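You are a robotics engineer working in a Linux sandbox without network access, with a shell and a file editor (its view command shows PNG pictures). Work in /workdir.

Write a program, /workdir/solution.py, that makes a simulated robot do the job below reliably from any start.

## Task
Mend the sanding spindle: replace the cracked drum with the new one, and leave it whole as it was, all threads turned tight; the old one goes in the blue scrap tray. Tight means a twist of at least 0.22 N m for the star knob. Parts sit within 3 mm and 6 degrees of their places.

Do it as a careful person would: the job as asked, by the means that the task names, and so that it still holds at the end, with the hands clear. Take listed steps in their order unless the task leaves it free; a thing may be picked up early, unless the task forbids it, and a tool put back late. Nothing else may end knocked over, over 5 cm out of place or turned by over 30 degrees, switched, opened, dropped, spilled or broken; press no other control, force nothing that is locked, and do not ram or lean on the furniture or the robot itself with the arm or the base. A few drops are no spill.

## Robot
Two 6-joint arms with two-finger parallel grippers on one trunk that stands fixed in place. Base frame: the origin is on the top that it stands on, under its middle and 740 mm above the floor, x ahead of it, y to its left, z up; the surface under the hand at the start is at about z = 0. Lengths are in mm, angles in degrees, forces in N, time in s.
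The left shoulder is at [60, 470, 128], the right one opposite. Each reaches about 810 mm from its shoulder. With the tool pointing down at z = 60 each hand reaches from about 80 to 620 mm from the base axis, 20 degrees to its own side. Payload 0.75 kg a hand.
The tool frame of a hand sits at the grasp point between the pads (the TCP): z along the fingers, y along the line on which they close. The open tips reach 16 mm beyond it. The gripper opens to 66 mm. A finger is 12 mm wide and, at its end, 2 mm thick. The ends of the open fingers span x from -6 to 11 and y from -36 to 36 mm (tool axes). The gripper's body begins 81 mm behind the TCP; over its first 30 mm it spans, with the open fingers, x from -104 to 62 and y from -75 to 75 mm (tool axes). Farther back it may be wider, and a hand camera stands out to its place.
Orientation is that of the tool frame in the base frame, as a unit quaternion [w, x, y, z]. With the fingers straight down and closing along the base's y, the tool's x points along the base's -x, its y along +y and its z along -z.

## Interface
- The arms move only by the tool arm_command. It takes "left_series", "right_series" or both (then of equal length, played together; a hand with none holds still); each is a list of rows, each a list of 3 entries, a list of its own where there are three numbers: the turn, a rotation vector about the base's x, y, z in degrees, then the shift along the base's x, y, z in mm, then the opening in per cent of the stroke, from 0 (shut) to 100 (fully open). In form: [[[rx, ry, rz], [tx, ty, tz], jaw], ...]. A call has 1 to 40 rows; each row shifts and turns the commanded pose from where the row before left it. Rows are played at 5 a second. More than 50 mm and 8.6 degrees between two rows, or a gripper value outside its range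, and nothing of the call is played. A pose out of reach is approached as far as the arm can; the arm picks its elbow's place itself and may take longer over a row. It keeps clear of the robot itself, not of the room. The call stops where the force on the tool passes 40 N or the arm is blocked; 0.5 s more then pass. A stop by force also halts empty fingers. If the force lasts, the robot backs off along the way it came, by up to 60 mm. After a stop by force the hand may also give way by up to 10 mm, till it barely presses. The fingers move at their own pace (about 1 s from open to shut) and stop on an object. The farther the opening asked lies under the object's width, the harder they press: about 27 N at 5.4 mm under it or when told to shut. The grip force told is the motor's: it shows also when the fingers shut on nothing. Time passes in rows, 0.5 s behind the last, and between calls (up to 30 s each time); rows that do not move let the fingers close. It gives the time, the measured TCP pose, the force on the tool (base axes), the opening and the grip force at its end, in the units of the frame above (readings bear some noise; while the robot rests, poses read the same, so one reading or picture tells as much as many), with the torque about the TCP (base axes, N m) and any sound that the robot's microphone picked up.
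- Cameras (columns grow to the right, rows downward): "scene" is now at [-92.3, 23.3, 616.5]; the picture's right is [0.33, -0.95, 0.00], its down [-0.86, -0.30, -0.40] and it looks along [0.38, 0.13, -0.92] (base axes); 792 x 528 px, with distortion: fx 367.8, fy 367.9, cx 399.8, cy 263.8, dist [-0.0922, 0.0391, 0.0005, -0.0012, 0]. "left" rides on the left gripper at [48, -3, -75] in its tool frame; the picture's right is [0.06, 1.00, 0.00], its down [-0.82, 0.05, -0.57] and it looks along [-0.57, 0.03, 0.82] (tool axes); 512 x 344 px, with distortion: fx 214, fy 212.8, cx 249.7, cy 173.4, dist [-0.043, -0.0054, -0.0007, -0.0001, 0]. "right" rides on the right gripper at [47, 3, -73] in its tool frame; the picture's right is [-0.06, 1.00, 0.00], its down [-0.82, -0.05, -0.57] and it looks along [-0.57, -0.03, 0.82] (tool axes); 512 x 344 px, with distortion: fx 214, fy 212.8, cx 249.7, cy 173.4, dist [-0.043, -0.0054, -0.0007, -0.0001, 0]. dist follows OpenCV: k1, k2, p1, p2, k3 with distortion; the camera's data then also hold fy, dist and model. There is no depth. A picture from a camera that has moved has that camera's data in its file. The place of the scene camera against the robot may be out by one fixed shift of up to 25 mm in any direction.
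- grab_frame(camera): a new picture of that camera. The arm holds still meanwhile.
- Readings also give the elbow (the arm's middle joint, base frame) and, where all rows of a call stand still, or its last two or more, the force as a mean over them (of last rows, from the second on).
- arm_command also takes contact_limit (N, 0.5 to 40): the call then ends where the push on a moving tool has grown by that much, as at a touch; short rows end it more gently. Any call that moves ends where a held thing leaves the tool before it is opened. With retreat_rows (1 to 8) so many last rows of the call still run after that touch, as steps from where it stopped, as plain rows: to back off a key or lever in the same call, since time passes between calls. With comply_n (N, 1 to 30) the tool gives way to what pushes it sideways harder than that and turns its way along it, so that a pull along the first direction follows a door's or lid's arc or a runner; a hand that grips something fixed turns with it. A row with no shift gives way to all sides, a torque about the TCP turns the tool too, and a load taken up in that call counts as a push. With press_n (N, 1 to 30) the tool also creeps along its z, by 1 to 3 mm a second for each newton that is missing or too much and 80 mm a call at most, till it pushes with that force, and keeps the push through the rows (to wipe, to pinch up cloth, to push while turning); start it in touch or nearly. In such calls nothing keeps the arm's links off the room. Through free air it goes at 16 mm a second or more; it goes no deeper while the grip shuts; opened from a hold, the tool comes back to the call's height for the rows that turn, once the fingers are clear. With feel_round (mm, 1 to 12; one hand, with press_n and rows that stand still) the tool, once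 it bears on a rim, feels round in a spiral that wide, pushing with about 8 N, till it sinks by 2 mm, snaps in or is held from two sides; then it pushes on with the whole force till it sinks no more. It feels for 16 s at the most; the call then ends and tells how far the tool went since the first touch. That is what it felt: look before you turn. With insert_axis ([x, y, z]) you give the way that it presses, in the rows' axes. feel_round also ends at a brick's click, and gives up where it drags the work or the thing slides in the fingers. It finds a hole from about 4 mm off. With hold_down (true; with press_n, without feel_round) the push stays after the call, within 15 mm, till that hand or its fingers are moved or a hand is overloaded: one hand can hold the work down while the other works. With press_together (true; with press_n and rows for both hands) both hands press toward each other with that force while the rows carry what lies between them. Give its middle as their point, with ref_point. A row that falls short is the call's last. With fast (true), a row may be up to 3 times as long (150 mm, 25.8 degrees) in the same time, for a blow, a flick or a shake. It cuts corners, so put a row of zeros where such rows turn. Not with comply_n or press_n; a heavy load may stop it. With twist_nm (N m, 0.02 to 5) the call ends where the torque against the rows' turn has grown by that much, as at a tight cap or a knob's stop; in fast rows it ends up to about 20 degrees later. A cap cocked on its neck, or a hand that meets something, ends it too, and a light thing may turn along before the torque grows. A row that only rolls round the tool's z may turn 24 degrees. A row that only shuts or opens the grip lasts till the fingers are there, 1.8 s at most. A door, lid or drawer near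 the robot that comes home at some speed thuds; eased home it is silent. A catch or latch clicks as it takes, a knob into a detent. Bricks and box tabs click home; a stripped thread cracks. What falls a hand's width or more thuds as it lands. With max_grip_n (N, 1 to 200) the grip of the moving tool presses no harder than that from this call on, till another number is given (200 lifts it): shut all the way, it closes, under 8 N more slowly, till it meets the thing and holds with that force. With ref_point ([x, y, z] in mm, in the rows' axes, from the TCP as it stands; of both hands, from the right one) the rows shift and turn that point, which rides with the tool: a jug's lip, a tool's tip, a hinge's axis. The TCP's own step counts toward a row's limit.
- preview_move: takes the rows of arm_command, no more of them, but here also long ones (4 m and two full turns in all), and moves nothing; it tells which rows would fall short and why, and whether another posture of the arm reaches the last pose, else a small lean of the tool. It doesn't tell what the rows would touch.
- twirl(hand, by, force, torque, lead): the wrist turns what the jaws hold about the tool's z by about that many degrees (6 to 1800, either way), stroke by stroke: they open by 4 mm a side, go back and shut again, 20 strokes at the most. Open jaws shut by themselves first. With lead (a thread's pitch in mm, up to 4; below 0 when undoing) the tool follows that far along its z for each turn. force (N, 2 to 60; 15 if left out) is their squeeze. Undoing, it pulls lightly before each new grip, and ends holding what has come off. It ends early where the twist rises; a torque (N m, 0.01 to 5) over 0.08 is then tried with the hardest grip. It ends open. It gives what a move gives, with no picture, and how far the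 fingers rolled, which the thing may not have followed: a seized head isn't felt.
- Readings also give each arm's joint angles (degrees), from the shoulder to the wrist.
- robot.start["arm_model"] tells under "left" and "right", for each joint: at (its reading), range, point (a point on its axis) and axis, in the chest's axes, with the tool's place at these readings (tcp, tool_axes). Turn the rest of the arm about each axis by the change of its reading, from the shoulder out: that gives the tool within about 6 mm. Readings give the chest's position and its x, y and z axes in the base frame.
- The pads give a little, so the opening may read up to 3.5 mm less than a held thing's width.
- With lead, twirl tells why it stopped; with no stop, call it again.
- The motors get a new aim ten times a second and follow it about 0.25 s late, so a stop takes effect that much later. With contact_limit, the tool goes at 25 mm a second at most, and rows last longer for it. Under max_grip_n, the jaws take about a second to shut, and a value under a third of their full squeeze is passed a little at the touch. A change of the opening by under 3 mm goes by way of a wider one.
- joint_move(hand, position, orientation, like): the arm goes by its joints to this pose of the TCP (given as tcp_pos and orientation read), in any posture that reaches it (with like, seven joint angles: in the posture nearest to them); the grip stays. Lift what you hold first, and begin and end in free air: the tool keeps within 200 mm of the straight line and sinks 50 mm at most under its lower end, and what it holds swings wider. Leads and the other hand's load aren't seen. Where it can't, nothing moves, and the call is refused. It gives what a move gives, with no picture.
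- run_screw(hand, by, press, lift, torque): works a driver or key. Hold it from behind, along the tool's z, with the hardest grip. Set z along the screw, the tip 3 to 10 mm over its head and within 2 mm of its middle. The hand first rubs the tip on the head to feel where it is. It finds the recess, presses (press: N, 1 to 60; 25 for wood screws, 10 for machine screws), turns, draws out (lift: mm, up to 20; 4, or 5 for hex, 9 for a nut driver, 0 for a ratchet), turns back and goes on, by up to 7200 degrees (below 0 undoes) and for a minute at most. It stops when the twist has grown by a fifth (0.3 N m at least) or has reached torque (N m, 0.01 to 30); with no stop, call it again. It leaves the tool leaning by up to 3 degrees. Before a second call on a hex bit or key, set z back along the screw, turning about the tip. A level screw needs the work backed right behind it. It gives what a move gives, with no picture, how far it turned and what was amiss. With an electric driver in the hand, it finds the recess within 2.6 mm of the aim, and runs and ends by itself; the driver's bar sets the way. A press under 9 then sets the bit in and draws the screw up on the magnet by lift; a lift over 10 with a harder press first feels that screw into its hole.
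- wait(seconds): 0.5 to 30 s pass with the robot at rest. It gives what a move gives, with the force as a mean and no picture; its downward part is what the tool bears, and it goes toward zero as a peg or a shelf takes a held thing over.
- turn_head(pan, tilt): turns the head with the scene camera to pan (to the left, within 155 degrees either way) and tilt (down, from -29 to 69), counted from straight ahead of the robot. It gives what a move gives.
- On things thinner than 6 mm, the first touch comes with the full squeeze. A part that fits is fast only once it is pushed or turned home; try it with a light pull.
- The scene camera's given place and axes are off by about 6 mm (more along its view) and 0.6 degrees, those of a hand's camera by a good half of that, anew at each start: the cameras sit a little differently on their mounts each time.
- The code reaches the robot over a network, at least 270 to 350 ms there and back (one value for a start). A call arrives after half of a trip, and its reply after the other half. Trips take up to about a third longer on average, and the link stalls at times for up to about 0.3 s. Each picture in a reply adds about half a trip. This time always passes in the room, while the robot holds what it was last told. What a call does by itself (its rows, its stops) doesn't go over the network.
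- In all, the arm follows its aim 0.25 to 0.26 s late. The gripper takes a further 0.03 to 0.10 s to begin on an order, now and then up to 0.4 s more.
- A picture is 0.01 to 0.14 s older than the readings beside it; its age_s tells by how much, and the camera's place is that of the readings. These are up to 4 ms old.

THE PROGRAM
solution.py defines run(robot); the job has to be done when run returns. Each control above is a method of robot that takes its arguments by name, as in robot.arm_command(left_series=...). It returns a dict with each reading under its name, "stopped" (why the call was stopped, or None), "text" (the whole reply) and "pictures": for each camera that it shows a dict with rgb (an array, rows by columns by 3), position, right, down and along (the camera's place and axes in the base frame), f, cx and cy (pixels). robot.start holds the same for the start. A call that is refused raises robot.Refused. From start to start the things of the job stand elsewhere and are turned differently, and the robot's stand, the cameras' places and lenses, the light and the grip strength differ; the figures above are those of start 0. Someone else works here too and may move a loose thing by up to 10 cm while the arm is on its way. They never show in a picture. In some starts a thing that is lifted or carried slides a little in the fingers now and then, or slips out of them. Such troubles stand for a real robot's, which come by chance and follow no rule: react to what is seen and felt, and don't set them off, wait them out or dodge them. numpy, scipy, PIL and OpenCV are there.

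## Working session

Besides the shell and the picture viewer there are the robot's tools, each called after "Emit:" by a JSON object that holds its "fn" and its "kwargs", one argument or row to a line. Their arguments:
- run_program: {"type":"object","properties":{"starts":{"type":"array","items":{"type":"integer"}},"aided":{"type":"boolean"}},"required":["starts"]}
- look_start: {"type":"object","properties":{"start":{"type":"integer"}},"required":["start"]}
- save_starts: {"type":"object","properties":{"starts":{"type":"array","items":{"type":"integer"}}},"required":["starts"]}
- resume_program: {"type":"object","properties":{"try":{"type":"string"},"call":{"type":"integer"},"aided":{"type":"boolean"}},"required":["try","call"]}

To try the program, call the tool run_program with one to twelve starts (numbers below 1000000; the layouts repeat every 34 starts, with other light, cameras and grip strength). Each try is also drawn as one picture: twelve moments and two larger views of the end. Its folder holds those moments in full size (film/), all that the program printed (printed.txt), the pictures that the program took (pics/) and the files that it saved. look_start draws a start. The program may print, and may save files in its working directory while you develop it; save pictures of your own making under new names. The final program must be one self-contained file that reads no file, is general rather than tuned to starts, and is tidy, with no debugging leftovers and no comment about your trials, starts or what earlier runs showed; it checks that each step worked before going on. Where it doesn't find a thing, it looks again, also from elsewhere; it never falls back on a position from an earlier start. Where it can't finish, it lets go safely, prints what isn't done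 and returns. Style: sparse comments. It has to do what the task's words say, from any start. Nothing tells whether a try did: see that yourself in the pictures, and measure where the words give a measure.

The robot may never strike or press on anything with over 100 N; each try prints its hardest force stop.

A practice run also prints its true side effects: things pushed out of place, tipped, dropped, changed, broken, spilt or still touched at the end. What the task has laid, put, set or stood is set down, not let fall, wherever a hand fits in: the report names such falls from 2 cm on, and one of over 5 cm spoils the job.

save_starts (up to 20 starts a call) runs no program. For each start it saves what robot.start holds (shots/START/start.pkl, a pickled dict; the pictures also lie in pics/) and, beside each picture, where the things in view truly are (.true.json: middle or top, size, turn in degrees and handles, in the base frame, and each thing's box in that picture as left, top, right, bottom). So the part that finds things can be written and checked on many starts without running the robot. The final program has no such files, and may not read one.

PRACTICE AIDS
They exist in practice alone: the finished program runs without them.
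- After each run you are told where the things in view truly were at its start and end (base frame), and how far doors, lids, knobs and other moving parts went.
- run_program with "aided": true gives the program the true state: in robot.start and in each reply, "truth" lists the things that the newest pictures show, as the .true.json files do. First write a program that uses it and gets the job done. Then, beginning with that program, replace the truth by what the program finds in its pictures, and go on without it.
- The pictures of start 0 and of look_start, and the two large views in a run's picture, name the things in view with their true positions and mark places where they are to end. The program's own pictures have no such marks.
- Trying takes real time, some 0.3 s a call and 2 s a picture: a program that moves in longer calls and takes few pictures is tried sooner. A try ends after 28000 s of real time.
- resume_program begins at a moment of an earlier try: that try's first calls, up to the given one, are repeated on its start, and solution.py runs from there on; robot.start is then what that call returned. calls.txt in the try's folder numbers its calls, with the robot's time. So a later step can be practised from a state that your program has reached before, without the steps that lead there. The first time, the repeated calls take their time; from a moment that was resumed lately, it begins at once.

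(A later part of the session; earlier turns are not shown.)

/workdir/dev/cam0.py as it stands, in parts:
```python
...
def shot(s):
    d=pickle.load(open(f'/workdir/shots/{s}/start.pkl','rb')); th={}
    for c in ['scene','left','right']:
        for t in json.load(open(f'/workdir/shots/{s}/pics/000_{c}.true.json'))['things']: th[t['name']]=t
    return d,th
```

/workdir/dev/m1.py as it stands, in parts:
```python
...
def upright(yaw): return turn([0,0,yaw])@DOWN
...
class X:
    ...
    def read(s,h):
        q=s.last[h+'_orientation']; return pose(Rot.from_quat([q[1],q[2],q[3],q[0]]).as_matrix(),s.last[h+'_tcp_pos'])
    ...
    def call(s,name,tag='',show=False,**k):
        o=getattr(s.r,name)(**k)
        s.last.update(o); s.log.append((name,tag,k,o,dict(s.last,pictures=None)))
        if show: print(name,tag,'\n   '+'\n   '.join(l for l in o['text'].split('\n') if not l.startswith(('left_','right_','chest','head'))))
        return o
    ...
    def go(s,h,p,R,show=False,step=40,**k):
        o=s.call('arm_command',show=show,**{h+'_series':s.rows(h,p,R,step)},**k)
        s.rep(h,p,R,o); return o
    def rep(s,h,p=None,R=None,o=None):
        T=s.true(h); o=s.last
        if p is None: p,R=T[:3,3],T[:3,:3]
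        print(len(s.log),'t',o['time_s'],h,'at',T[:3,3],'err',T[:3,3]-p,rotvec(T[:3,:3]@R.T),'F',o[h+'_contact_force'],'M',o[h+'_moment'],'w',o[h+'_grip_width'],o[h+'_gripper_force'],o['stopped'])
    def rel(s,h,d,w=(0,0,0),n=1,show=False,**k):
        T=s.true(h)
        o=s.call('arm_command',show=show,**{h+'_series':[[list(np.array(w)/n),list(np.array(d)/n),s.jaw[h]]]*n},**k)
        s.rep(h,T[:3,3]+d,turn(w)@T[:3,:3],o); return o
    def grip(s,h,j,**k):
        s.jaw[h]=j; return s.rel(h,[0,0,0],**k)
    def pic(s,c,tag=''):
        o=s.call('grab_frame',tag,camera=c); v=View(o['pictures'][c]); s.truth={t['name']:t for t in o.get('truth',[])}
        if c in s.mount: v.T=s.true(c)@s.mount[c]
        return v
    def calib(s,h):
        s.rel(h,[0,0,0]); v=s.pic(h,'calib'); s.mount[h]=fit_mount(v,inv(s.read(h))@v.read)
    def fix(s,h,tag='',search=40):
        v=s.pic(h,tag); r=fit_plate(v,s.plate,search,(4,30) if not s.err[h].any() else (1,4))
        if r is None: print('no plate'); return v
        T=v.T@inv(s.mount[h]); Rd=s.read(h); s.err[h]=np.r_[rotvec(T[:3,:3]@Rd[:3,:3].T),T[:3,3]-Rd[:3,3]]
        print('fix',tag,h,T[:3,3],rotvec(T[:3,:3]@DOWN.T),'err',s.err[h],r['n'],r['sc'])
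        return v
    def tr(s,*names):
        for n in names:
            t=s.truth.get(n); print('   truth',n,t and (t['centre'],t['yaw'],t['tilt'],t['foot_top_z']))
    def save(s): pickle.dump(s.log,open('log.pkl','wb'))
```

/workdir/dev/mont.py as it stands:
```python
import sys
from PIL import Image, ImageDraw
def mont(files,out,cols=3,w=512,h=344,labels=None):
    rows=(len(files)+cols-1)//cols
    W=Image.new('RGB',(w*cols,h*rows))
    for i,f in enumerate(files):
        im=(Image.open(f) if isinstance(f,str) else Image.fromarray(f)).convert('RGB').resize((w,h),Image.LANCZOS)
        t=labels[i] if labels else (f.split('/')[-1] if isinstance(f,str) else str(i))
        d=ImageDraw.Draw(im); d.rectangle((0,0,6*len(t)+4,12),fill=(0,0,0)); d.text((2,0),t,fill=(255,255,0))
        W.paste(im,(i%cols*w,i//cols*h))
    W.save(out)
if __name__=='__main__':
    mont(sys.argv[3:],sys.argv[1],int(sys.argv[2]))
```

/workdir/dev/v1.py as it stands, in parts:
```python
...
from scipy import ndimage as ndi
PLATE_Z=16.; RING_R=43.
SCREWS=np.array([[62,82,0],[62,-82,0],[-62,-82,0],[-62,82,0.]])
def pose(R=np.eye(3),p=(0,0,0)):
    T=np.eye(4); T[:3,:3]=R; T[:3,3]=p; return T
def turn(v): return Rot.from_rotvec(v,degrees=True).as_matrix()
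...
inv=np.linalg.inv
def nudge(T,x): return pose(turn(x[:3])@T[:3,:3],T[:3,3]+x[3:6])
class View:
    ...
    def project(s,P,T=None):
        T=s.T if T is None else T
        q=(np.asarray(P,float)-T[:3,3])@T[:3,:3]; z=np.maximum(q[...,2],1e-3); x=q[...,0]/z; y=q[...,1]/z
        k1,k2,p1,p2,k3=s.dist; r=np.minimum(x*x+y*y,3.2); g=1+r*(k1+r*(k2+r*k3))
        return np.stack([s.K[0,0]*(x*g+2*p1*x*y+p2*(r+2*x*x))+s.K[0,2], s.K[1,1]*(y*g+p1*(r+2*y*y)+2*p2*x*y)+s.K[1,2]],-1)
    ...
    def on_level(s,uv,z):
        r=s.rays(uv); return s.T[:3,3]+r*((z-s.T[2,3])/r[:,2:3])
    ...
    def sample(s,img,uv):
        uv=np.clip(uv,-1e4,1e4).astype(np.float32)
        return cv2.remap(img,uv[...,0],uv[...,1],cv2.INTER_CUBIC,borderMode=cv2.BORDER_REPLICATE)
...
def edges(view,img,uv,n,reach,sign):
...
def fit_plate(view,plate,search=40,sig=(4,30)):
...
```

Emit:
{"fn": "run_program", "kwargs": {
  "starts": [0],
  "aided": true
}}

```text
start 0: the program ran to its end; ended at 126 s after 26 calls; force stops 0; side effects: ss washer is still touched; ss knob is still touched; picture: runs/004_start0/film.png
truly, at the start (base frame, mm): new drum middle [193.0, -207.0, 38.0], turned -36.0 degrees; sanding sleeve middle [180.0, -20.0, 61.0], turned -90.0 degrees; clamp washer middle [180.0, -20.0, 105.0], turned -90.0 degrees; star knob middle [180.0, -20.0, 123.0], turned -90.0 degrees; blue scrap tray top [120.0, 250.0, 4.0], turned -90.0 degrees; leaflet middle [401.0, -4.0, 133.0], turned -94.0 degrees; scrap tray middle [120.0, 250.0, 18.0], turned -90.0 degrees
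truly, at the end (base frame, mm): new drum middle [193.0, -207.0, 38.0], turned -36.0 degrees; sanding sleeve middle [180.0, -20.0, 61.0], turned -90.0 degrees; clamp washer middle [180.0, -21.0, 105.0], turned 96.0 degrees; star knob middle [180.0, -20.0, 124.0], turned 83.0 degrees; blue scrap tray top [120.0, 250.0, 4.0], turned -90.0 degrees; scrap tray middle [120.0, 250.0, 18.0], turned -90.0 degrees; leaflet middle [401.0, -4.0, 133.0], turned -94.0 degrees
6  0.3  1.9] [-0.09  0.61 -0.41] F [3.8, 8.5, 5.4] M [-0.15, 0.15, 0.0] w 65.9 0.0 None
7 t 11.0 right at [ 149.4 -199.9  251.6] err [ 0.  -0.2 -0.3] [0. 0. 0.] F [3.7, 6.9, 4.3] M [-0.2, 0.16, -0.06] w 65.9 0.1 None
mount [ 53.3    2.18 -81.08] 51 0.17283944077322946
9 t 13.6 right at [179.  -21.7 216.6] err [-1.  -1.7 -3.4] [0.03 0.41 0.26] F [-3.4, -13.4, -6.1] M [0.16, 0.03, 0.02] w 65.9 0.2 None
fix  right [174.24 -16.   219.26] [ 0.34 -1.48 54.04] err [ 0.95 -1.48 -6.21 -4.76  5.7   2.66] 51 [0.96, 0.96, 0.94]
11 t 15.1 right at [179.44 -20.   219.66] err [-0.56 -0.   -0.34] [ 0.15 -0.35 -0.2 ] F [-4.1, -14.3, -7.0] M [0.2, -0.11, -0.04] w 65.9 0.1 None
fix  right [179.88 -20.05 220.24] [-0.03 -0.26 59.82] err [ 0.9  -1.36 -6.2  -4.32  5.65  3.24] 49 [0.95, 0.97, 0.95]
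13 t 16.9 right at [182.18 -18.85 172.24] err [2.18 1.15 7.24] [ 0.14 -0.08  0.39] F [0.3, 2.3, 4.4] M [-0.22, -0.03, -0.02] w 65.9 0.0 None
fix  right [182.9  -19.15 169.19] [-0.04  0.04 60.45] err [ 0.7  -1.28 -6.14 -3.6   5.35  0.19] 47 [0.96, 0.97, 0.95]
15 t 19.1 right at [181.   -23.95 128.49] err [ 1.   -3.95 -5.51] [-0.05  0.01  0.04] F [1.6, 6.5, 2.3] M [-0.25, -0.02, 0.04] w 65.9 0.1 None
fix  right [181.97 -27.02 128.51] [ 0.97  0.02 60.3 ] err [ 1.52 -0.77 -5.88 -2.63  2.28  0.21] 49 [0.96]
17 t 20.7 right at [179.17 -22.02 132.61] err [-0.83 -2.02 -1.39] [-0.12  0.53 -0.21] F [-3.0, -12.6, -3.2] M [0.21, -0.01, -0.02] w 65.9 0.2 None
fix  right [179.06 -21.18 133.55] [ 0.14  0.3  59.76] err [ 1.62 -0.98 -5.9  -2.74  3.12  1.15] 48 [0.96]
   truth star knob ([180.0, -20.0, 123.0], -90.0, 0, [111.0, 135.0])
twirl  
   time_s: 92.6
   fingers rolled: -185.0
   strokes: 5
21 t 92.6 right at [179.86 -21.08 130.55] err [0. 0. 0.] [0. 0. 0.] F [1.1, 4.0, 1.8] M [-0.22, 0.13, -0.01] w 65.9 0.0 None
[74.7, 23.9, 0.0, 75.6, -0.1, 83.2, -120.8]
fix  right [182.15 -20.44 129.42] [  -0.4    -1.32 -170.86] err [ 1.69 -0.68 -6.26 -0.45  3.76  0.02] 49 [0.97]
   truth star knob ([180.0, -20.0, 124.0], 84.0, 0, [112.0, 136.0])
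twirl  
   time_s: 125.2
   fingers rolled: -171.0
   strokes: 2
   stopped: the grip shut on nothing
24 t 125.2 right at [180.65 -20.04 130.12] err [0. 0. 0.] [0. 0. 0.] F [1.2, 4.2, 2.2] M [0.08, 0.13, -0.03] w 39.5 27.3 the grip shut on nothing
[74.7, 23.9, 0.0, 75.4, 0.2, 83.4, -119.7]
fix  right [181.05 -19.72 130.33] [  -1.13   -1.24 -171.96] err [ 1.58 -0.45 -6.34 -0.05  4.08  0.23] 48 [0.97]
   truth star knob ([180.0, -20.0, 124.0], 83.0, 0, [112.0, 136.0])
```

```bash
cd /workdir/runs/004_start0/pics; ls *.png; python3 /workdir/dev/mont.py /tmp/a.png 3 $(ls *.png | tail -n 9)
```

```text
000_left.png
000_right.png
000_scene.png
003_left.png
006_left.png
009_right.png
012_right.png
014_right.png
016_right.png
019_right.png
021_right.png
022_left.png
023_scene.png
026_right.png
027_left.png
030_right.png
031_left.png
```

View /tmp/a.png

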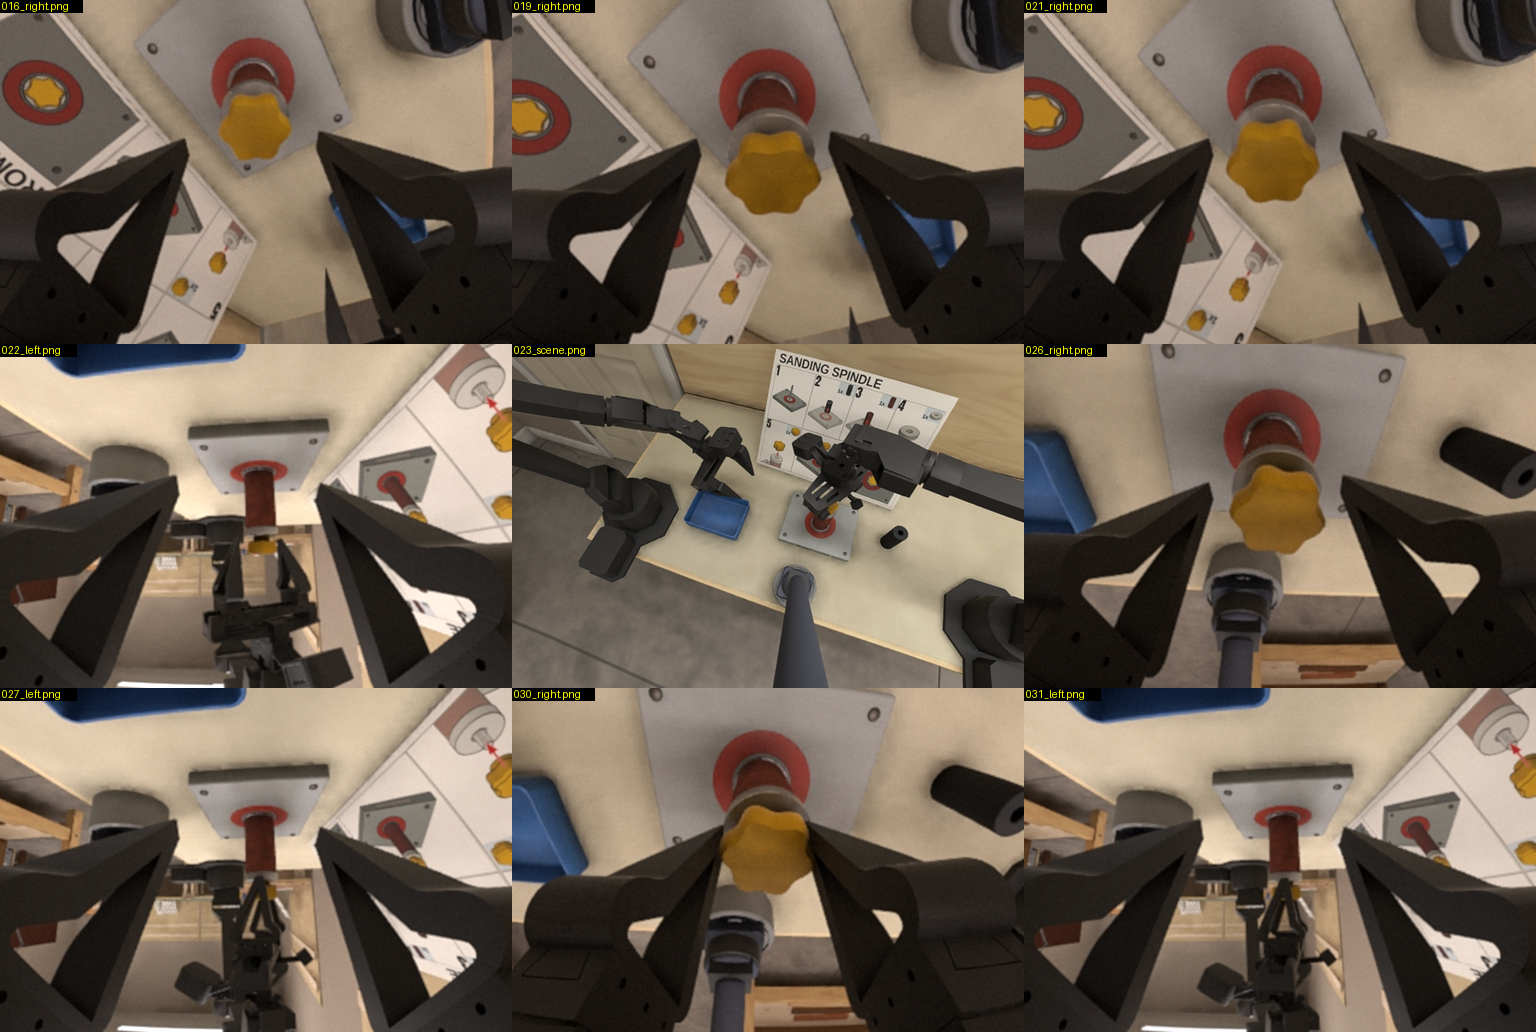

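```bash
cd /workdir; cat >> dev/v1.py <<'EOF'
def unit(v): return v/np.linalg.norm(v,axis=-1,keepdims=True)
def normals(v,P,D,O,T=None):
    uv=v.project(P,T); t=v.project(P+.1*D,T)-uv; n=np.c_[t[:,1],-t[:,0]]; n/=np.linalg.norm(n,axis=1)[:,None]+1e-12
    return uv,n*np.sign((n*(v.project(P+.1*O,T)-uv)).sum(1))[:,None]
def cyl_outline(eye,foot,axis,r,h,n=16,m=10):
    w=eye-foot; w=w-axis*(w@axis); d=np.linalg.norm(w); e1=w/d; e2=np.cross(axis,e1)
    t=np.arccos(min(r/d,1.)); k=(np.arange(n)+.5)/n
    def ring(a): return np.outer(np.cos(a),e1)+np.outer(np.sin(a),e2)
    lo=ring(-t+2*t*k); hi=ring(t+(2*np.pi-2*t)*k); sd=ring(np.repeat([t,-t],m)); z=np.tile((np.arange(m)+.5)/m,2)
    P=np.r_[foot+r*lo,foot+r*hi+h*axis,foot+r*sd+np.outer(z*h,axis)]
    D=np.r_[np.cross(axis,lo),np.cross(axis,hi),np.tile(axis,(2*m,1))]
    O=np.r_[lo*0-axis,hi,sd]
    return P,D,O
EOF
cat > /tmp/t.py <<'EOF'
import sys; sys.path.insert(0,'/workdir/dev')
from cam0 import shot
from v1 import *
import v1
np.set_printoptions(precision=2, suppress=True, linewidth=200)
Z=np.array([0,0,1.]); data=[]
for s in range(34):
    d,th=shot(s); v=View(d['pictures']['scene']); c=np.array(th['star knob']['centre'][:2]+[0.]); pl=pose(p=c)
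    r=fit_plate(v,pl,40,(.6,15))
    if len(r['ks'])<4: continue
    f=np.array(th['new drum']['centre'][:2]+[0.]); g=f.copy()
    P,D,O=cyl_outline(v.T[:3,3],g,Z,19,76); uv,n=normals(v,P,D,O)
    gg=np.arange(-12,12.1,1); G=np.stack(np.meshgrid(gg,gg,[0]),-1).reshape(-1,3); U=v.project(P[None]+G[:,None])
    g+=G[(v.sample(v.grey,U+2*n)-v.sample(v.grey,U-2*n)).mean(1).argmax()]
    P,D,O=cyl_outline(v.T[:3,3],g,Z,19,76); uv,n=normals(v,P,D,O); e,st,i,o=edges(v,v.grey,uv,n,2,1); ok=(st>10)&(o>100)
    # knob far outline through yellow mask
    yel=(v.img[...,0]+v.img[...,1]-2*v.img[...,2])/(v.img.sum(2)+30)
    a=np.radians([-30,30,-90,90]); u=np.c_[np.cos(a),np.sin(a),0*a]
    data.append((v,c,r,f,e,n,ok))
def res(x):
    R,sx,sy,sz,pz,dr=x[:6]; out=[]
    for k,(v,c,r,f,e,n,ok) in enumerate(data):
        y=x[6+6*k:12+6*k]; v.T=nudge(v.read,y)
        out.append((np.linalg.norm(v.on_level(r['e'],pz)[:,:2]-c[:2],axis=1)-R)/.5)
        out.append(((v.project(c+np.sign(SCREWS)*[sx,sy,0]+[0,0,pz+sz])-r['su'])/.1).ravel())
        P,D,O=cyl_outline(v.T[:3,3],f,Z,19+dr,76); out.append((((v.project(P)-e)*n).sum(1))[ok]/1.)
        out.append(y[:3]/.35); out.append(y[3:]/15)
    out.append([(pz-PZ)/SZ,sz/.01])
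    return np.concatenate(out)
x0=np.r_[43,62,82,0,16,0,np.ravel([d[2]['x'] for d in data])]
for PZ,SZ in ((16,10),(16,.01),(18,.01),(20,.01)):
    r=least_squares(res,x0,loss='soft_l1',max_nfev=12); x0=r.x
    print(r.x[:6],r.cost,np.sqrt(np.diag(inv(r.jac.T@r.jac)))[:6],r.x[6:].reshape(-1,6).mean(0),r.x[6:].reshape(-1,6).std(0))
EOF
time python3 /tmp/t.py
```

```text
[41.79 60.75 80.58  0.05 23.34 -0.08] 1163.4965662109703 [0.02 0.04 0.04 0.06 0.31 0.06] [ 0.14 -0.5  -0.01 -6.45 -0.91 -7.19] [0.28 0.2  0.32 7.75 5.64 7.17]
[41.47 60.13 80.13  0.01 16.61 -0.36] 419.548562244992 [0.02 0.03 0.03 0.02 0.22 0.04] [ -0.     0.06   0.03   0.92   0.14 -14.81] [0.28 0.18 0.32 7.95 5.4  6.72]
[41.4  60.04 79.98  0.01 18.   -0.38] 293.2885739672467 [0.02 0.03 0.03 0.02 0.01 0.04] [  0.     0.01  -0.02   0.92   0.15 -14.77] [0.28 0.18 0.32 7.95 5.41 6.71]
[41.3  59.91 79.76  0.01 20.01 -0.4 ] 310.4125609229271 [0.02 0.03 0.03 0.01 0.01 0.04] [  0.01  -0.06  -0.06   0.9    0.16 -14.72] [0.28 0.18 0.32 7.95 5.41 6.7 ]
real	1m19.986s
user	1m25.525s
sys	0m0.830s
```

```bash
cd /workdir; sed -i 's/^PLATE_Z=16.; RING_R=43./PLATE_Z=18.; RING_R=41.45/; s/^SCREWS=.*/SCREWS=np.array([[60,80,0],[60,-80,0],[-60,-80,0],[-60,80,0.]])/' dev/v1.py
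cat > dev/e2.py <<'EOF'
def run(robot):
    x=X(robot); th={t['name']:t for t in robot.start['truth']}
    c=np.array(th['star knob']['centre'][:2]+[0.]); x.plate=pose(p=c)
    h='right'
    def roll(a,**k):
        n=int(np.ceil(abs(a)/23)); ax=-x.read(h)[:3,2]
        x.call('arm_command',**{h+'_series':[[list(ax*a/n),[0,0,k.get('dz',0)/n],x.jaw[h]]]*n}); x.rep(h); print('   j7',x.last['right_joint angles'][6])
    try:
        x.go('left',[200,330,250],upright(-90))
        x.calib('left')
        x.go('left',c+[0,190,130],turn([-50,0,0])@upright(-90))
        x.go('right',[150,-200,250],upright(0))
        x.calib('right')
        R=upright(0)
        x.go('right',c+[0,0,220],R); x.fix('right')
        R=upright(-60)
        x.go('right',c+[0,0,200],R); x.fix('right')
        x.go('right',c+[0,0,165],R); x.fix('right')
        x.go('right',c+[0,0,136],R,step=10); x.fix('right')
        x.go('right',c+[0,0,136],R,step=10); x.fix('right')
        x.pic('left'); x.tr('star knob','clamp washer')
        for i in range(8):
            x.grip(h,0); x.pic(h); x.tr('star knob','clamp washer')
            roll(300,dz=1); x.pic(h); x.tr('star knob','clamp washer')
            x.rel(h,[0,0,5],n=3); x.pic('left'); x.tr('star knob','clamp washer')
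            if x.truth['star knob']['centre'][2]>x.zk+4 if i else False: break
            x.zk=x.truth['star knob']['centre'][2]
            x.rel(h,[0,0,-5],n=3)
            x.grip(h,85); roll(-300)
        x.rel(h,[0,0,40],n=3); x.pic('left'); x.fix(h); x.tr('star knob','clamp washer')
    finally: x.save()
EOF
cat dev/v1.py dev/m1.py dev/e2.py > solution.py
```

```text
(no output)
```

Emit:
{"fn": "run_program", "kwargs": {
  "starts": [0],
  "aided": true
}}

```text
start 0: the program ran to its end; ended at 138 s after 90 calls; force stops 0; side effects: ss knob is still touched; picture: runs/005_start0/film.png
truly, at the start (base frame, mm): new drum middle [193.0, -207.0, 38.0], turned -36.0 degrees; sanding sleeve middle [180.0, -20.0, 61.0], turned -90.0 degrees; clamp washer middle [180.0, -20.0, 105.0], turned -90.0 degrees; star knob middle [180.0, -20.0, 123.0], turned -90.0 degrees; blue scrap tray top [120.0, 250.0, 4.0], turned -90.0 degrees; leaflet middle [401.0, -4.0, 133.0], turned -94.0 degrees; scrap tray middle [120.0, 250.0, 18.0], turned -90.0 degrees
truly, at the end (base frame, mm): new drum middle [193.0, -207.0, 38.0], turned -36.0 degrees; sanding sleeve middle [180.0, -20.0, 61.0], turned -90.0 degrees; clamp washer middle [180.0, -20.0, 105.0], turned -90.0 degrees; star knob middle [179.0, -22.0, 188.0], turned 145.0 degrees; blue scrap tray top [120.0, 250.0, 4.0], turned -90.0 degrees; scrap tray middle [120.0, 250.0, 18.0], turned -90.0 degrees; leaflet middle [401.0, -4.0, 133.0], turned -94.0 degrees
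ght at [179.98 -17.87 137.78] err [-0.3 -0.1  0.3] [ 0.06  0.07 -0.26] F [1.5, 8.5, 0.1] M [-0.24, 0.01, -0.05] w 37.6 27.3 None
   truth star knob ([180.0, -20.0, 130.0], -104.0, 0, [118.0, 142.0])
   truth clamp washer ([180.0, -20.0, 105.0], -90.0, 0, [98.0, 111.0])
75 t 118.2 right at [180.58 -20.57 131.98] err [0. 0. 0.] [0. 0. 0.] F [5.1, 17.8, 0.1] M [-0.41, -0.17, -0.03] w 35.3 21.1 None
   j7 -170.5
   truth star knob ([180.0, -20.0, 132.0], -161.0, 0, [120.0, 144.0])
   truth clamp washer ([180.0, -20.0, 105.0], -90.0, 0, [98.0, 111.0])
77 t 120.1 right at [180.58 -20.57 132.08] err [ 0.   0.  -4.9] [0.07 0.19 0.33] F [0.1, -2.5, -13.6] M [0.23, -0.16, -0.02] w 35.1 26.6 None
   truth star knob ([180.0, -20.0, 132.0], -161.0, 0, [120.0, 144.0])
   truth clamp washer ([180.0, -20.0, 105.0], -90.0, 0, [98.0, 111.0])
79 t 121.9 right at [180.48 -20.47 132.08] err [-0.1  0.1  5. ] [-0.    0.02  0.16] F [4.9, 17.0, 0.4] M [-0.23, 0.07, -0.01] w 35.1 26.2 None
80 t 123.3 right at [180.58 -18.57 139.18] err [0.1 1.9 7.1] [ 1.55 -0.5   0.07] F [3.6, 14.0, 0.9] M [-0.21, 0.1, 0.0] w 56.1 0.0 None
81 t 127.0 right at [179.18 -17.77 139.88] err [0. 0. 0.] [0. 0. 0.] F [5.5, 19.4, 2.8] M [-0.21, -0.05, 0.0] w 56.1 0.0 None
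   j7 127.9
82 t 129.0 right at [180.08 -17.67 139.28] err [ 0.9  0.1 -0.6] [ 0.08 -0.11 -0.51] F [1.9, 8.7, 0.5] M [-0.31, 0.09, 0.0] w 38.2 27.0 None
   truth star knob ([180.0, -20.0, 132.0], -161.0, 0, [120.0, 144.0])
   truth clamp washer ([180.0, -20.0, 105.0], -90.0, 0, [98.0, 111.0])
84 t 133.1 right at [183.88 -17.97 146.98] err [0. 0. 0.] [0. 0. 0.] F [2.3, 4.0, 1.2] M [0.18, -0.11, -0.01] w 37.6 25.0 None
   j7 -171.1
   truth star knob ([180.0, -21.0, 141.0], 145.0, 26, [118.0, 164.0])
   truth clamp washer ([180.0, -20.0, 105.0], -90.0, 0, [98.0, 111.0])
86 t 135.1 right at [180.18 -19.87 147.78] err [-3.7 -1.9 -4.2] [-0.67  0.63  0.58] F [-0.9, -4.5, -4.4] M [0.23, -0.09, 0.01] w 37.6 24.6 None
   truth star knob ([179.0, -23.0, 141.0], 145.0, 27, [118.0, 165.0])
   truth clamp washer ([180.0, -20.0, 105.0], -90.0, 0, [98.0, 111.0])
88 t 137.1 right at [180.28 -19.67 193.88] err [0.1 0.2 6.1] [ 0.78 -0.26 -0.04] F [-4.7, -17.9, -6.5] M [0.23, -0.03, 0.0] w 37.6 24.9 None
fix  right [180.26 -18.31 193.6 ] [  -9.54  -13.3  -119.33] err [ 0.61 -2.51 -6.08 -2.74  6.09 -4.5 ] 42 [0.97, 0.96]
   truth star knob ([179.0, -22.0, 188.0], 145.0, 26, [165.0, 211.0])
   truth clamp washer ([180.0, -20.0, 105.0], -90.0, 0, [98.0, 111.0])
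```

```bash
cd /workdir; cut -c1-200 $(ls -d runs/* | tail -1)/printed.txt | grep -v "truth clamp" | sed -n '8,75p'
```

```text
8 t 12.5 right at [181.2 -22.8 215.6] err [ 1.2 -2.8 -4.4] [-0.23 -0.23 -0.46] F [-2.0, -12.4, -6.1] M [0.14, -0.15, 0.05] w 65.9 0.1 None
fix  right [179.63 -14.64 212.04] [ 0.79 -1.11 -6.93] err [ 1.03 -0.9  -6.46 -1.57  8.16 -3.56] 51 [0.95, 0.95, 0.97]
10 t 15.2 right at [179.43 -17.44 198.94] err [-0.57  2.56 -1.06] [-0.62 -0.88  0.39] F [1.0, 6.3, 2.8] M [-0.07, -0.07, -0.01] w 65.9 0.1 None
fix  right [178.45 -19.25 198.87] [ -0.11  -1.41 -59.49] err [ 0.9  -1.15 -6.35 -2.55  6.35 -3.63] 49 [0.97, 0.95, 0.94]
12 t 16.8 right at [180.65 -20.55 163.67] err [ 0.65 -0.55 -1.33] [-0.42  0.04 -0.25] F [3.5, 12.2, 2.5] M [-0.16, -0.05, 0.0] w 65.9 0.1 None
fix  right [180.55 -21.57 162.7 ] [ -0.38  -0.26 -60.18] err [ 0.88 -1.22 -6.28 -2.65  5.33 -4.6 ] 48 [0.97, 0.89, 0.97]
14 t 18.8 right at [180.15 -22.37 138.  ] err [ 0.15 -2.37  2.  ] [ 0.07 -0.09 -0.28] F [2.1, 9.3, 4.3] M [-0.25, 0.03, -0.01] w 65.9 0.1 None
fix  right [180.12 -23.09 137.92] [  0.21  -0.1  -60.12] err [ 0.94 -1.31 -6.12 -2.68  4.61 -4.68] 48 [0.97]
16 t 20.4 right at [180.12 -22.79 137.52] err [ 0.12 -2.79  1.52] [ 0.06 -0.28 -0.12] F [-2.4, -6.4, -0.6] M [-0.19, 0.08, -0.01] w 65.9 0.0 None
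fix  right [180.08 -22.67 137.98] [  0.29  -0.16 -60.1 ] err [ 1.04 -1.29 -6.1  -2.72  4.73 -4.22] 48 [0.97]
   truth star knob ([180.0, -20.0, 123.0], -90.0, 0, [111.0, 135.0])
19 t 23.4 right at [181.18 -21.57 137.58] err [ 1.1  1.1 -0.4] [0.31 0.06 0.52] F [-3.0, -8.2, -0.7] M [0.18, -0.13, 0.03] w 37.8 26.8 None
   truth star knob ([180.0, -20.0, 123.0], -90.0, 0, [111.0, 135.0])
21 t 27.4 right at [179.78 -21.47 138.68] err [0. 0. 0.] [0. 0. 0.] F [0.0, 4.7, 6.7] M [-0.36, -0.25, -0.04] w 37.8 26.9 None
   j7 -171.3
   truth star knob ([180.0, -20.0, 124.0], -151.0, 0, [112.0, 136.0])
23 t 29.4 right at [179.88 -21.47 138.68] err [ 0.1  0.  -5. ] [-0.    0.    0.16] F [-1.9, -5.9, -0.7] M [-0.01, -0.36, -0.05] w 37.8 27.3 None
   truth star knob ([180.0, -20.0, 124.0], -151.0, 0, [112.0, 136.0])
25 t 31.4 right at [179.78 -21.47 138.68] err [-0.1  0.   5. ] [0. 0. 0.] F [2.1, 5.3, 8.8] M [-0.49, -0.14, -0.04] w 37.8 26.8 None
26 t 32.8 right at [180.38 -19.07 138.78] err [0.6 2.4 0.1] [ 0.72 -0.15  0.11] F [1.7, 5.8, 3.6] M [-0.27, 0.06, -0.04] w 55.6 0.1 None
27 t 36.5 right at [179.88 -18.77 132.78] err [0. 0. 0.] [0. 0. 0.] F [4.2, 15.0, 1.2] M [-0.2, 0.09, -0.03] w 55.6 0.1 None
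   j7 127.0
28 t 38.4 right at [179.78 -18.87 132.68] err [-0.1 -0.1 -0.1] [ 0.   -0.   -0.51] F [3.2, 12.5, 0.5] M [-0.37, 0.11, -0.03] w 37.4 26.9 None
   truth star knob ([180.0, -20.0, 124.0], -151.0, 0, [112.0, 136.0])
30 t 42.6 right at [181.38 -18.27 135.08] err [0. 0. 0.] [0. 0. 0.] F [2.8, 9.7, 1.1] M [-0.36, -0.29, -0.01] w 37.4 27.0 None
   j7 -170.9
   truth star knob ([180.0, -20.0, 125.0], 149.0, 0, [113.0, 137.0])
32 t 44.5 right at [181.38 -18.37 135.08] err [ 0.  -0.1 -5. ] [0.05 0.16 0.16] F [-1.8, -8.2, -16.8] M [0.27, -0.19, 0.03] w 37.4 26.9 None
   truth star knob ([180.0, -20.0, 125.0], 149.0, 0, [113.0, 138.0])
34 t 46.4 right at [181.38 -18.37 135.08] err [0. 0. 5.] [0.  0.  0.1] F [3.0, 11.3, 2.3] M [-0.3, -0.03, 0.0] w 37.4 27.1 None
35 t 47.6 right at [180.68 -17.97 135.08] err [-0.7  0.4  0. ] [ 0.05 -0.1   0.16] F [4.2, 12.5, 2.8] M [-0.2, 0.08, -0.04] w 56.5 0.1 None
36 t 51.3 right at [179.98 -19.07 132.78] err [0. 0. 0.] [0. 0. 0.] F [4.7, 15.8, 1.3] M [-0.19, 0.14, -0.01] w 56.5 0.1 None
   j7 127.6
37 t 53.2 right at [180.18 -19.67 132.78] err [ 0.2 -0.6  0. ] [-0.   -0.   -0.15] F [2.6, 9.2, -0.7] M [-0.27, 0.09, 0.02] w 37.6 26.6 None
   truth star knob ([180.0, -20.0, 125.0], 148.0, 0, [113.0, 137.0])
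39 t 57.3 right at [181.58 -17.77 135.68] err [0. 0. 0.] [0. 0. 0.] F [3.7, 17.5, 1.7] M [-0.29, -0.18, -0.07] w 37.4 26.4 None
   j7 -170.8
   truth star knob ([180.0, -20.0, 127.0], 84.0, 0, [115.0, 139.0])
41 t 59.4 right at [181.58 -17.77 135.68] err [ 0.  0. -5.] [-0.    0.01  0.25] F [2.2, 8.9, -8.9] M [-0.01, -0.03, -0.03] w 37.4 25.3 None
   truth star knob ([180.0, -20.0, 127.0], 84.0, 0, [115.0, 139.0])
43 t 61.3 right at [181.48 -17.77 135.68] err [-0.1  0.   5. ] [0. 0. 0.] F [4.8, 15.8, 1.8] M [-0.28, 0.09, -0.04] w 37.4 26.0 None
44 t 62.5 right at [180.58 -18.07 135.28] err [-0.9 -0.3 -0.4] [-0.01  0.27  0.41] F [3.5, 14.3, 2.0] M [0.04, -0.11, 0.02] w 56.5 0.1 None
45 t 66.1 right at [180.78 -18.97 134.58] err [0. 0. 0.] [0. 0. 0.] F [5.1, 16.7, 2.4] M [-0.22, -0.04, 0.0] w 56.5 0.1 None
   j7 127.5
46 t 68.0 right at [180.58 -19.37 134.48] err [-0.2 -0.4 -0.1] [ 0.1  -0.06  0.  ] F [3.5, 14.5, 0.1] M [-0.19, -0.28, 0.01] w 37.6 26.2 None
   truth star knob ([180.0, -20.0, 127.0], 83.0, 0, [115.0, 139.0])
48 t 72.2 right at [181.58 -17.97 136.18] err [0. 0. 0.] [0. 0. 0.] F [6.0, 18.2, 2.5] M [-0.38, -0.17, -0.08] w 37.4 26.8 None
   j7 -170.7
   truth star knob ([180.0, -20.0, 128.0], 18.0, 0, [116.0, 140.0])
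50 t 74.3 right at [181.58 -18.07 136.28] err [ 0.  -0.1 -4.9] [0.04 0.17 0.31] F [-0.6, -2.6, -17.2] M [0.29, -0.2, -0.02] w 37.4 26.1 None
   truth star knob ([180.0, -20.0, 128.0], 18.0, 0, [116.0, 140.0])
52 t 76.3 right at [181.48 -17.97 136.28] err [-0.1  0.1  5. ] [-0.05  0.11  0.09] F [3.6, 14.3, -0.6] M [-0.22, -0.03, -0.05] w 37.4 26.3 None
53 t 77.5 right at [181.08 -17.97 136.28] err [-0.4  0.   0. ] [0.15 0.24 0.66] F [3.4, 13.0, 0.8] M [0.15, -0.17, 0.01] w 56.3 0.1 None
54 t 81.2 right at [179.08 -18.67 135.08] err [0. 0. 0.] [0. 0. 0.] F [4.5, 16.7, 1.4] M [-0.21, 0.11, -0.01] w 56.3 0.1 None
   j7 127.9
55 t 83.2 right at [180.18 -18.97 135.08] err [ 1.1 -0.3  0. ] [ 0.19 -0.15 -0.51] F [1.7, 4.6, -0.6] M [-0.03, 0.03, 0.04] w 38.0 27.2 None
   truth star knob ([180.0, -20.0, 128.0], 18.0, 0, [116.0, 140.0])
57 t 87.4 right at [181.68 -17.17 136.98] err [0. 0. 0.] [0. 0. 0.] F [5.3, 19.4, 2.8] M [-0.34, -0.05, -0.04] w 37.8 26.2 None
   j7 -170.6
   truth star knob ([180.0, -20.0, 129.0], -47.0, 0, [117.0, 141.0])
59 t 89.3 right at [181.68 -17.17 136.98] err [ 0.  0. -5.] [ 0.05 -0.09  0.16] F [3.4, 14.9, -8.3] M [-0.18, -0.03, -0.07] w 37.8 26.5 None
   truth star knob ([180.0, -20.0, 129.0], -47.0, 0, [117.0, 141.0])
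61 t 91.2 right at [181.68 -17.17 136.98] err [0. 0. 5.] [ 0.05 -0.1   0.01] F [6.5, 22.8, 0.8] M [-0.32, -0.19, -0.05] w 37.8 25.3 None
62 t 92.9 right at [180.58 -18.87 136.38] err [-1.1 -1.7 -0.6] [-0.06  0.38  0.39] F [3.8, 14.9, 0.4] M [0.17, -0.14, -0.01] w 55.6 0.0 None
63 t 96.6 right at [179.88 -17.47 136.58] err [0. 0. 0.] [0. 0. 0.] F [5.0, 14.8, 1.0] M [-0.09, 0.02, 0.01] w 55.6 0.1 None
   j7 127.8
64 t 98.7 right at [179.98 -18.47 136.48] err [ 0.1 -1.  -0.1] [-0.06 -0.11 -0.25] F [4.4, 16.7, 1.3] M [-0.32, 0.29, -0.03] w 37.8 26.6 None
   truth star knob ([180.0, -20.0, 129.0], -47.0, 0, [117.0, 141.0])
```

```bash
cd /workdir/runs/005_start0/pics; python3 - <<'EOF'
import sys,glob; sys.path.insert(0,'/workdir/dev')
from mont import mont
from PIL import Image
import numpy as np
L=sorted(glob.glob('*_left.png')); R=sorted(glob.glob('*_right.png'))
ims=[np.array(Image.open(f).crop((200,120,320,270)).rotate(180)) for f in (L[2],L[-3],L[-2],L[-1])]+[np.array(Image.open(f).crop((180,60,340,260))) for f in (R[-4],R[-3],R[-2],R[-1])]
mont(ims,'/tmp/a.png',4,360,450)
EOF
```

```text
(no output)
```

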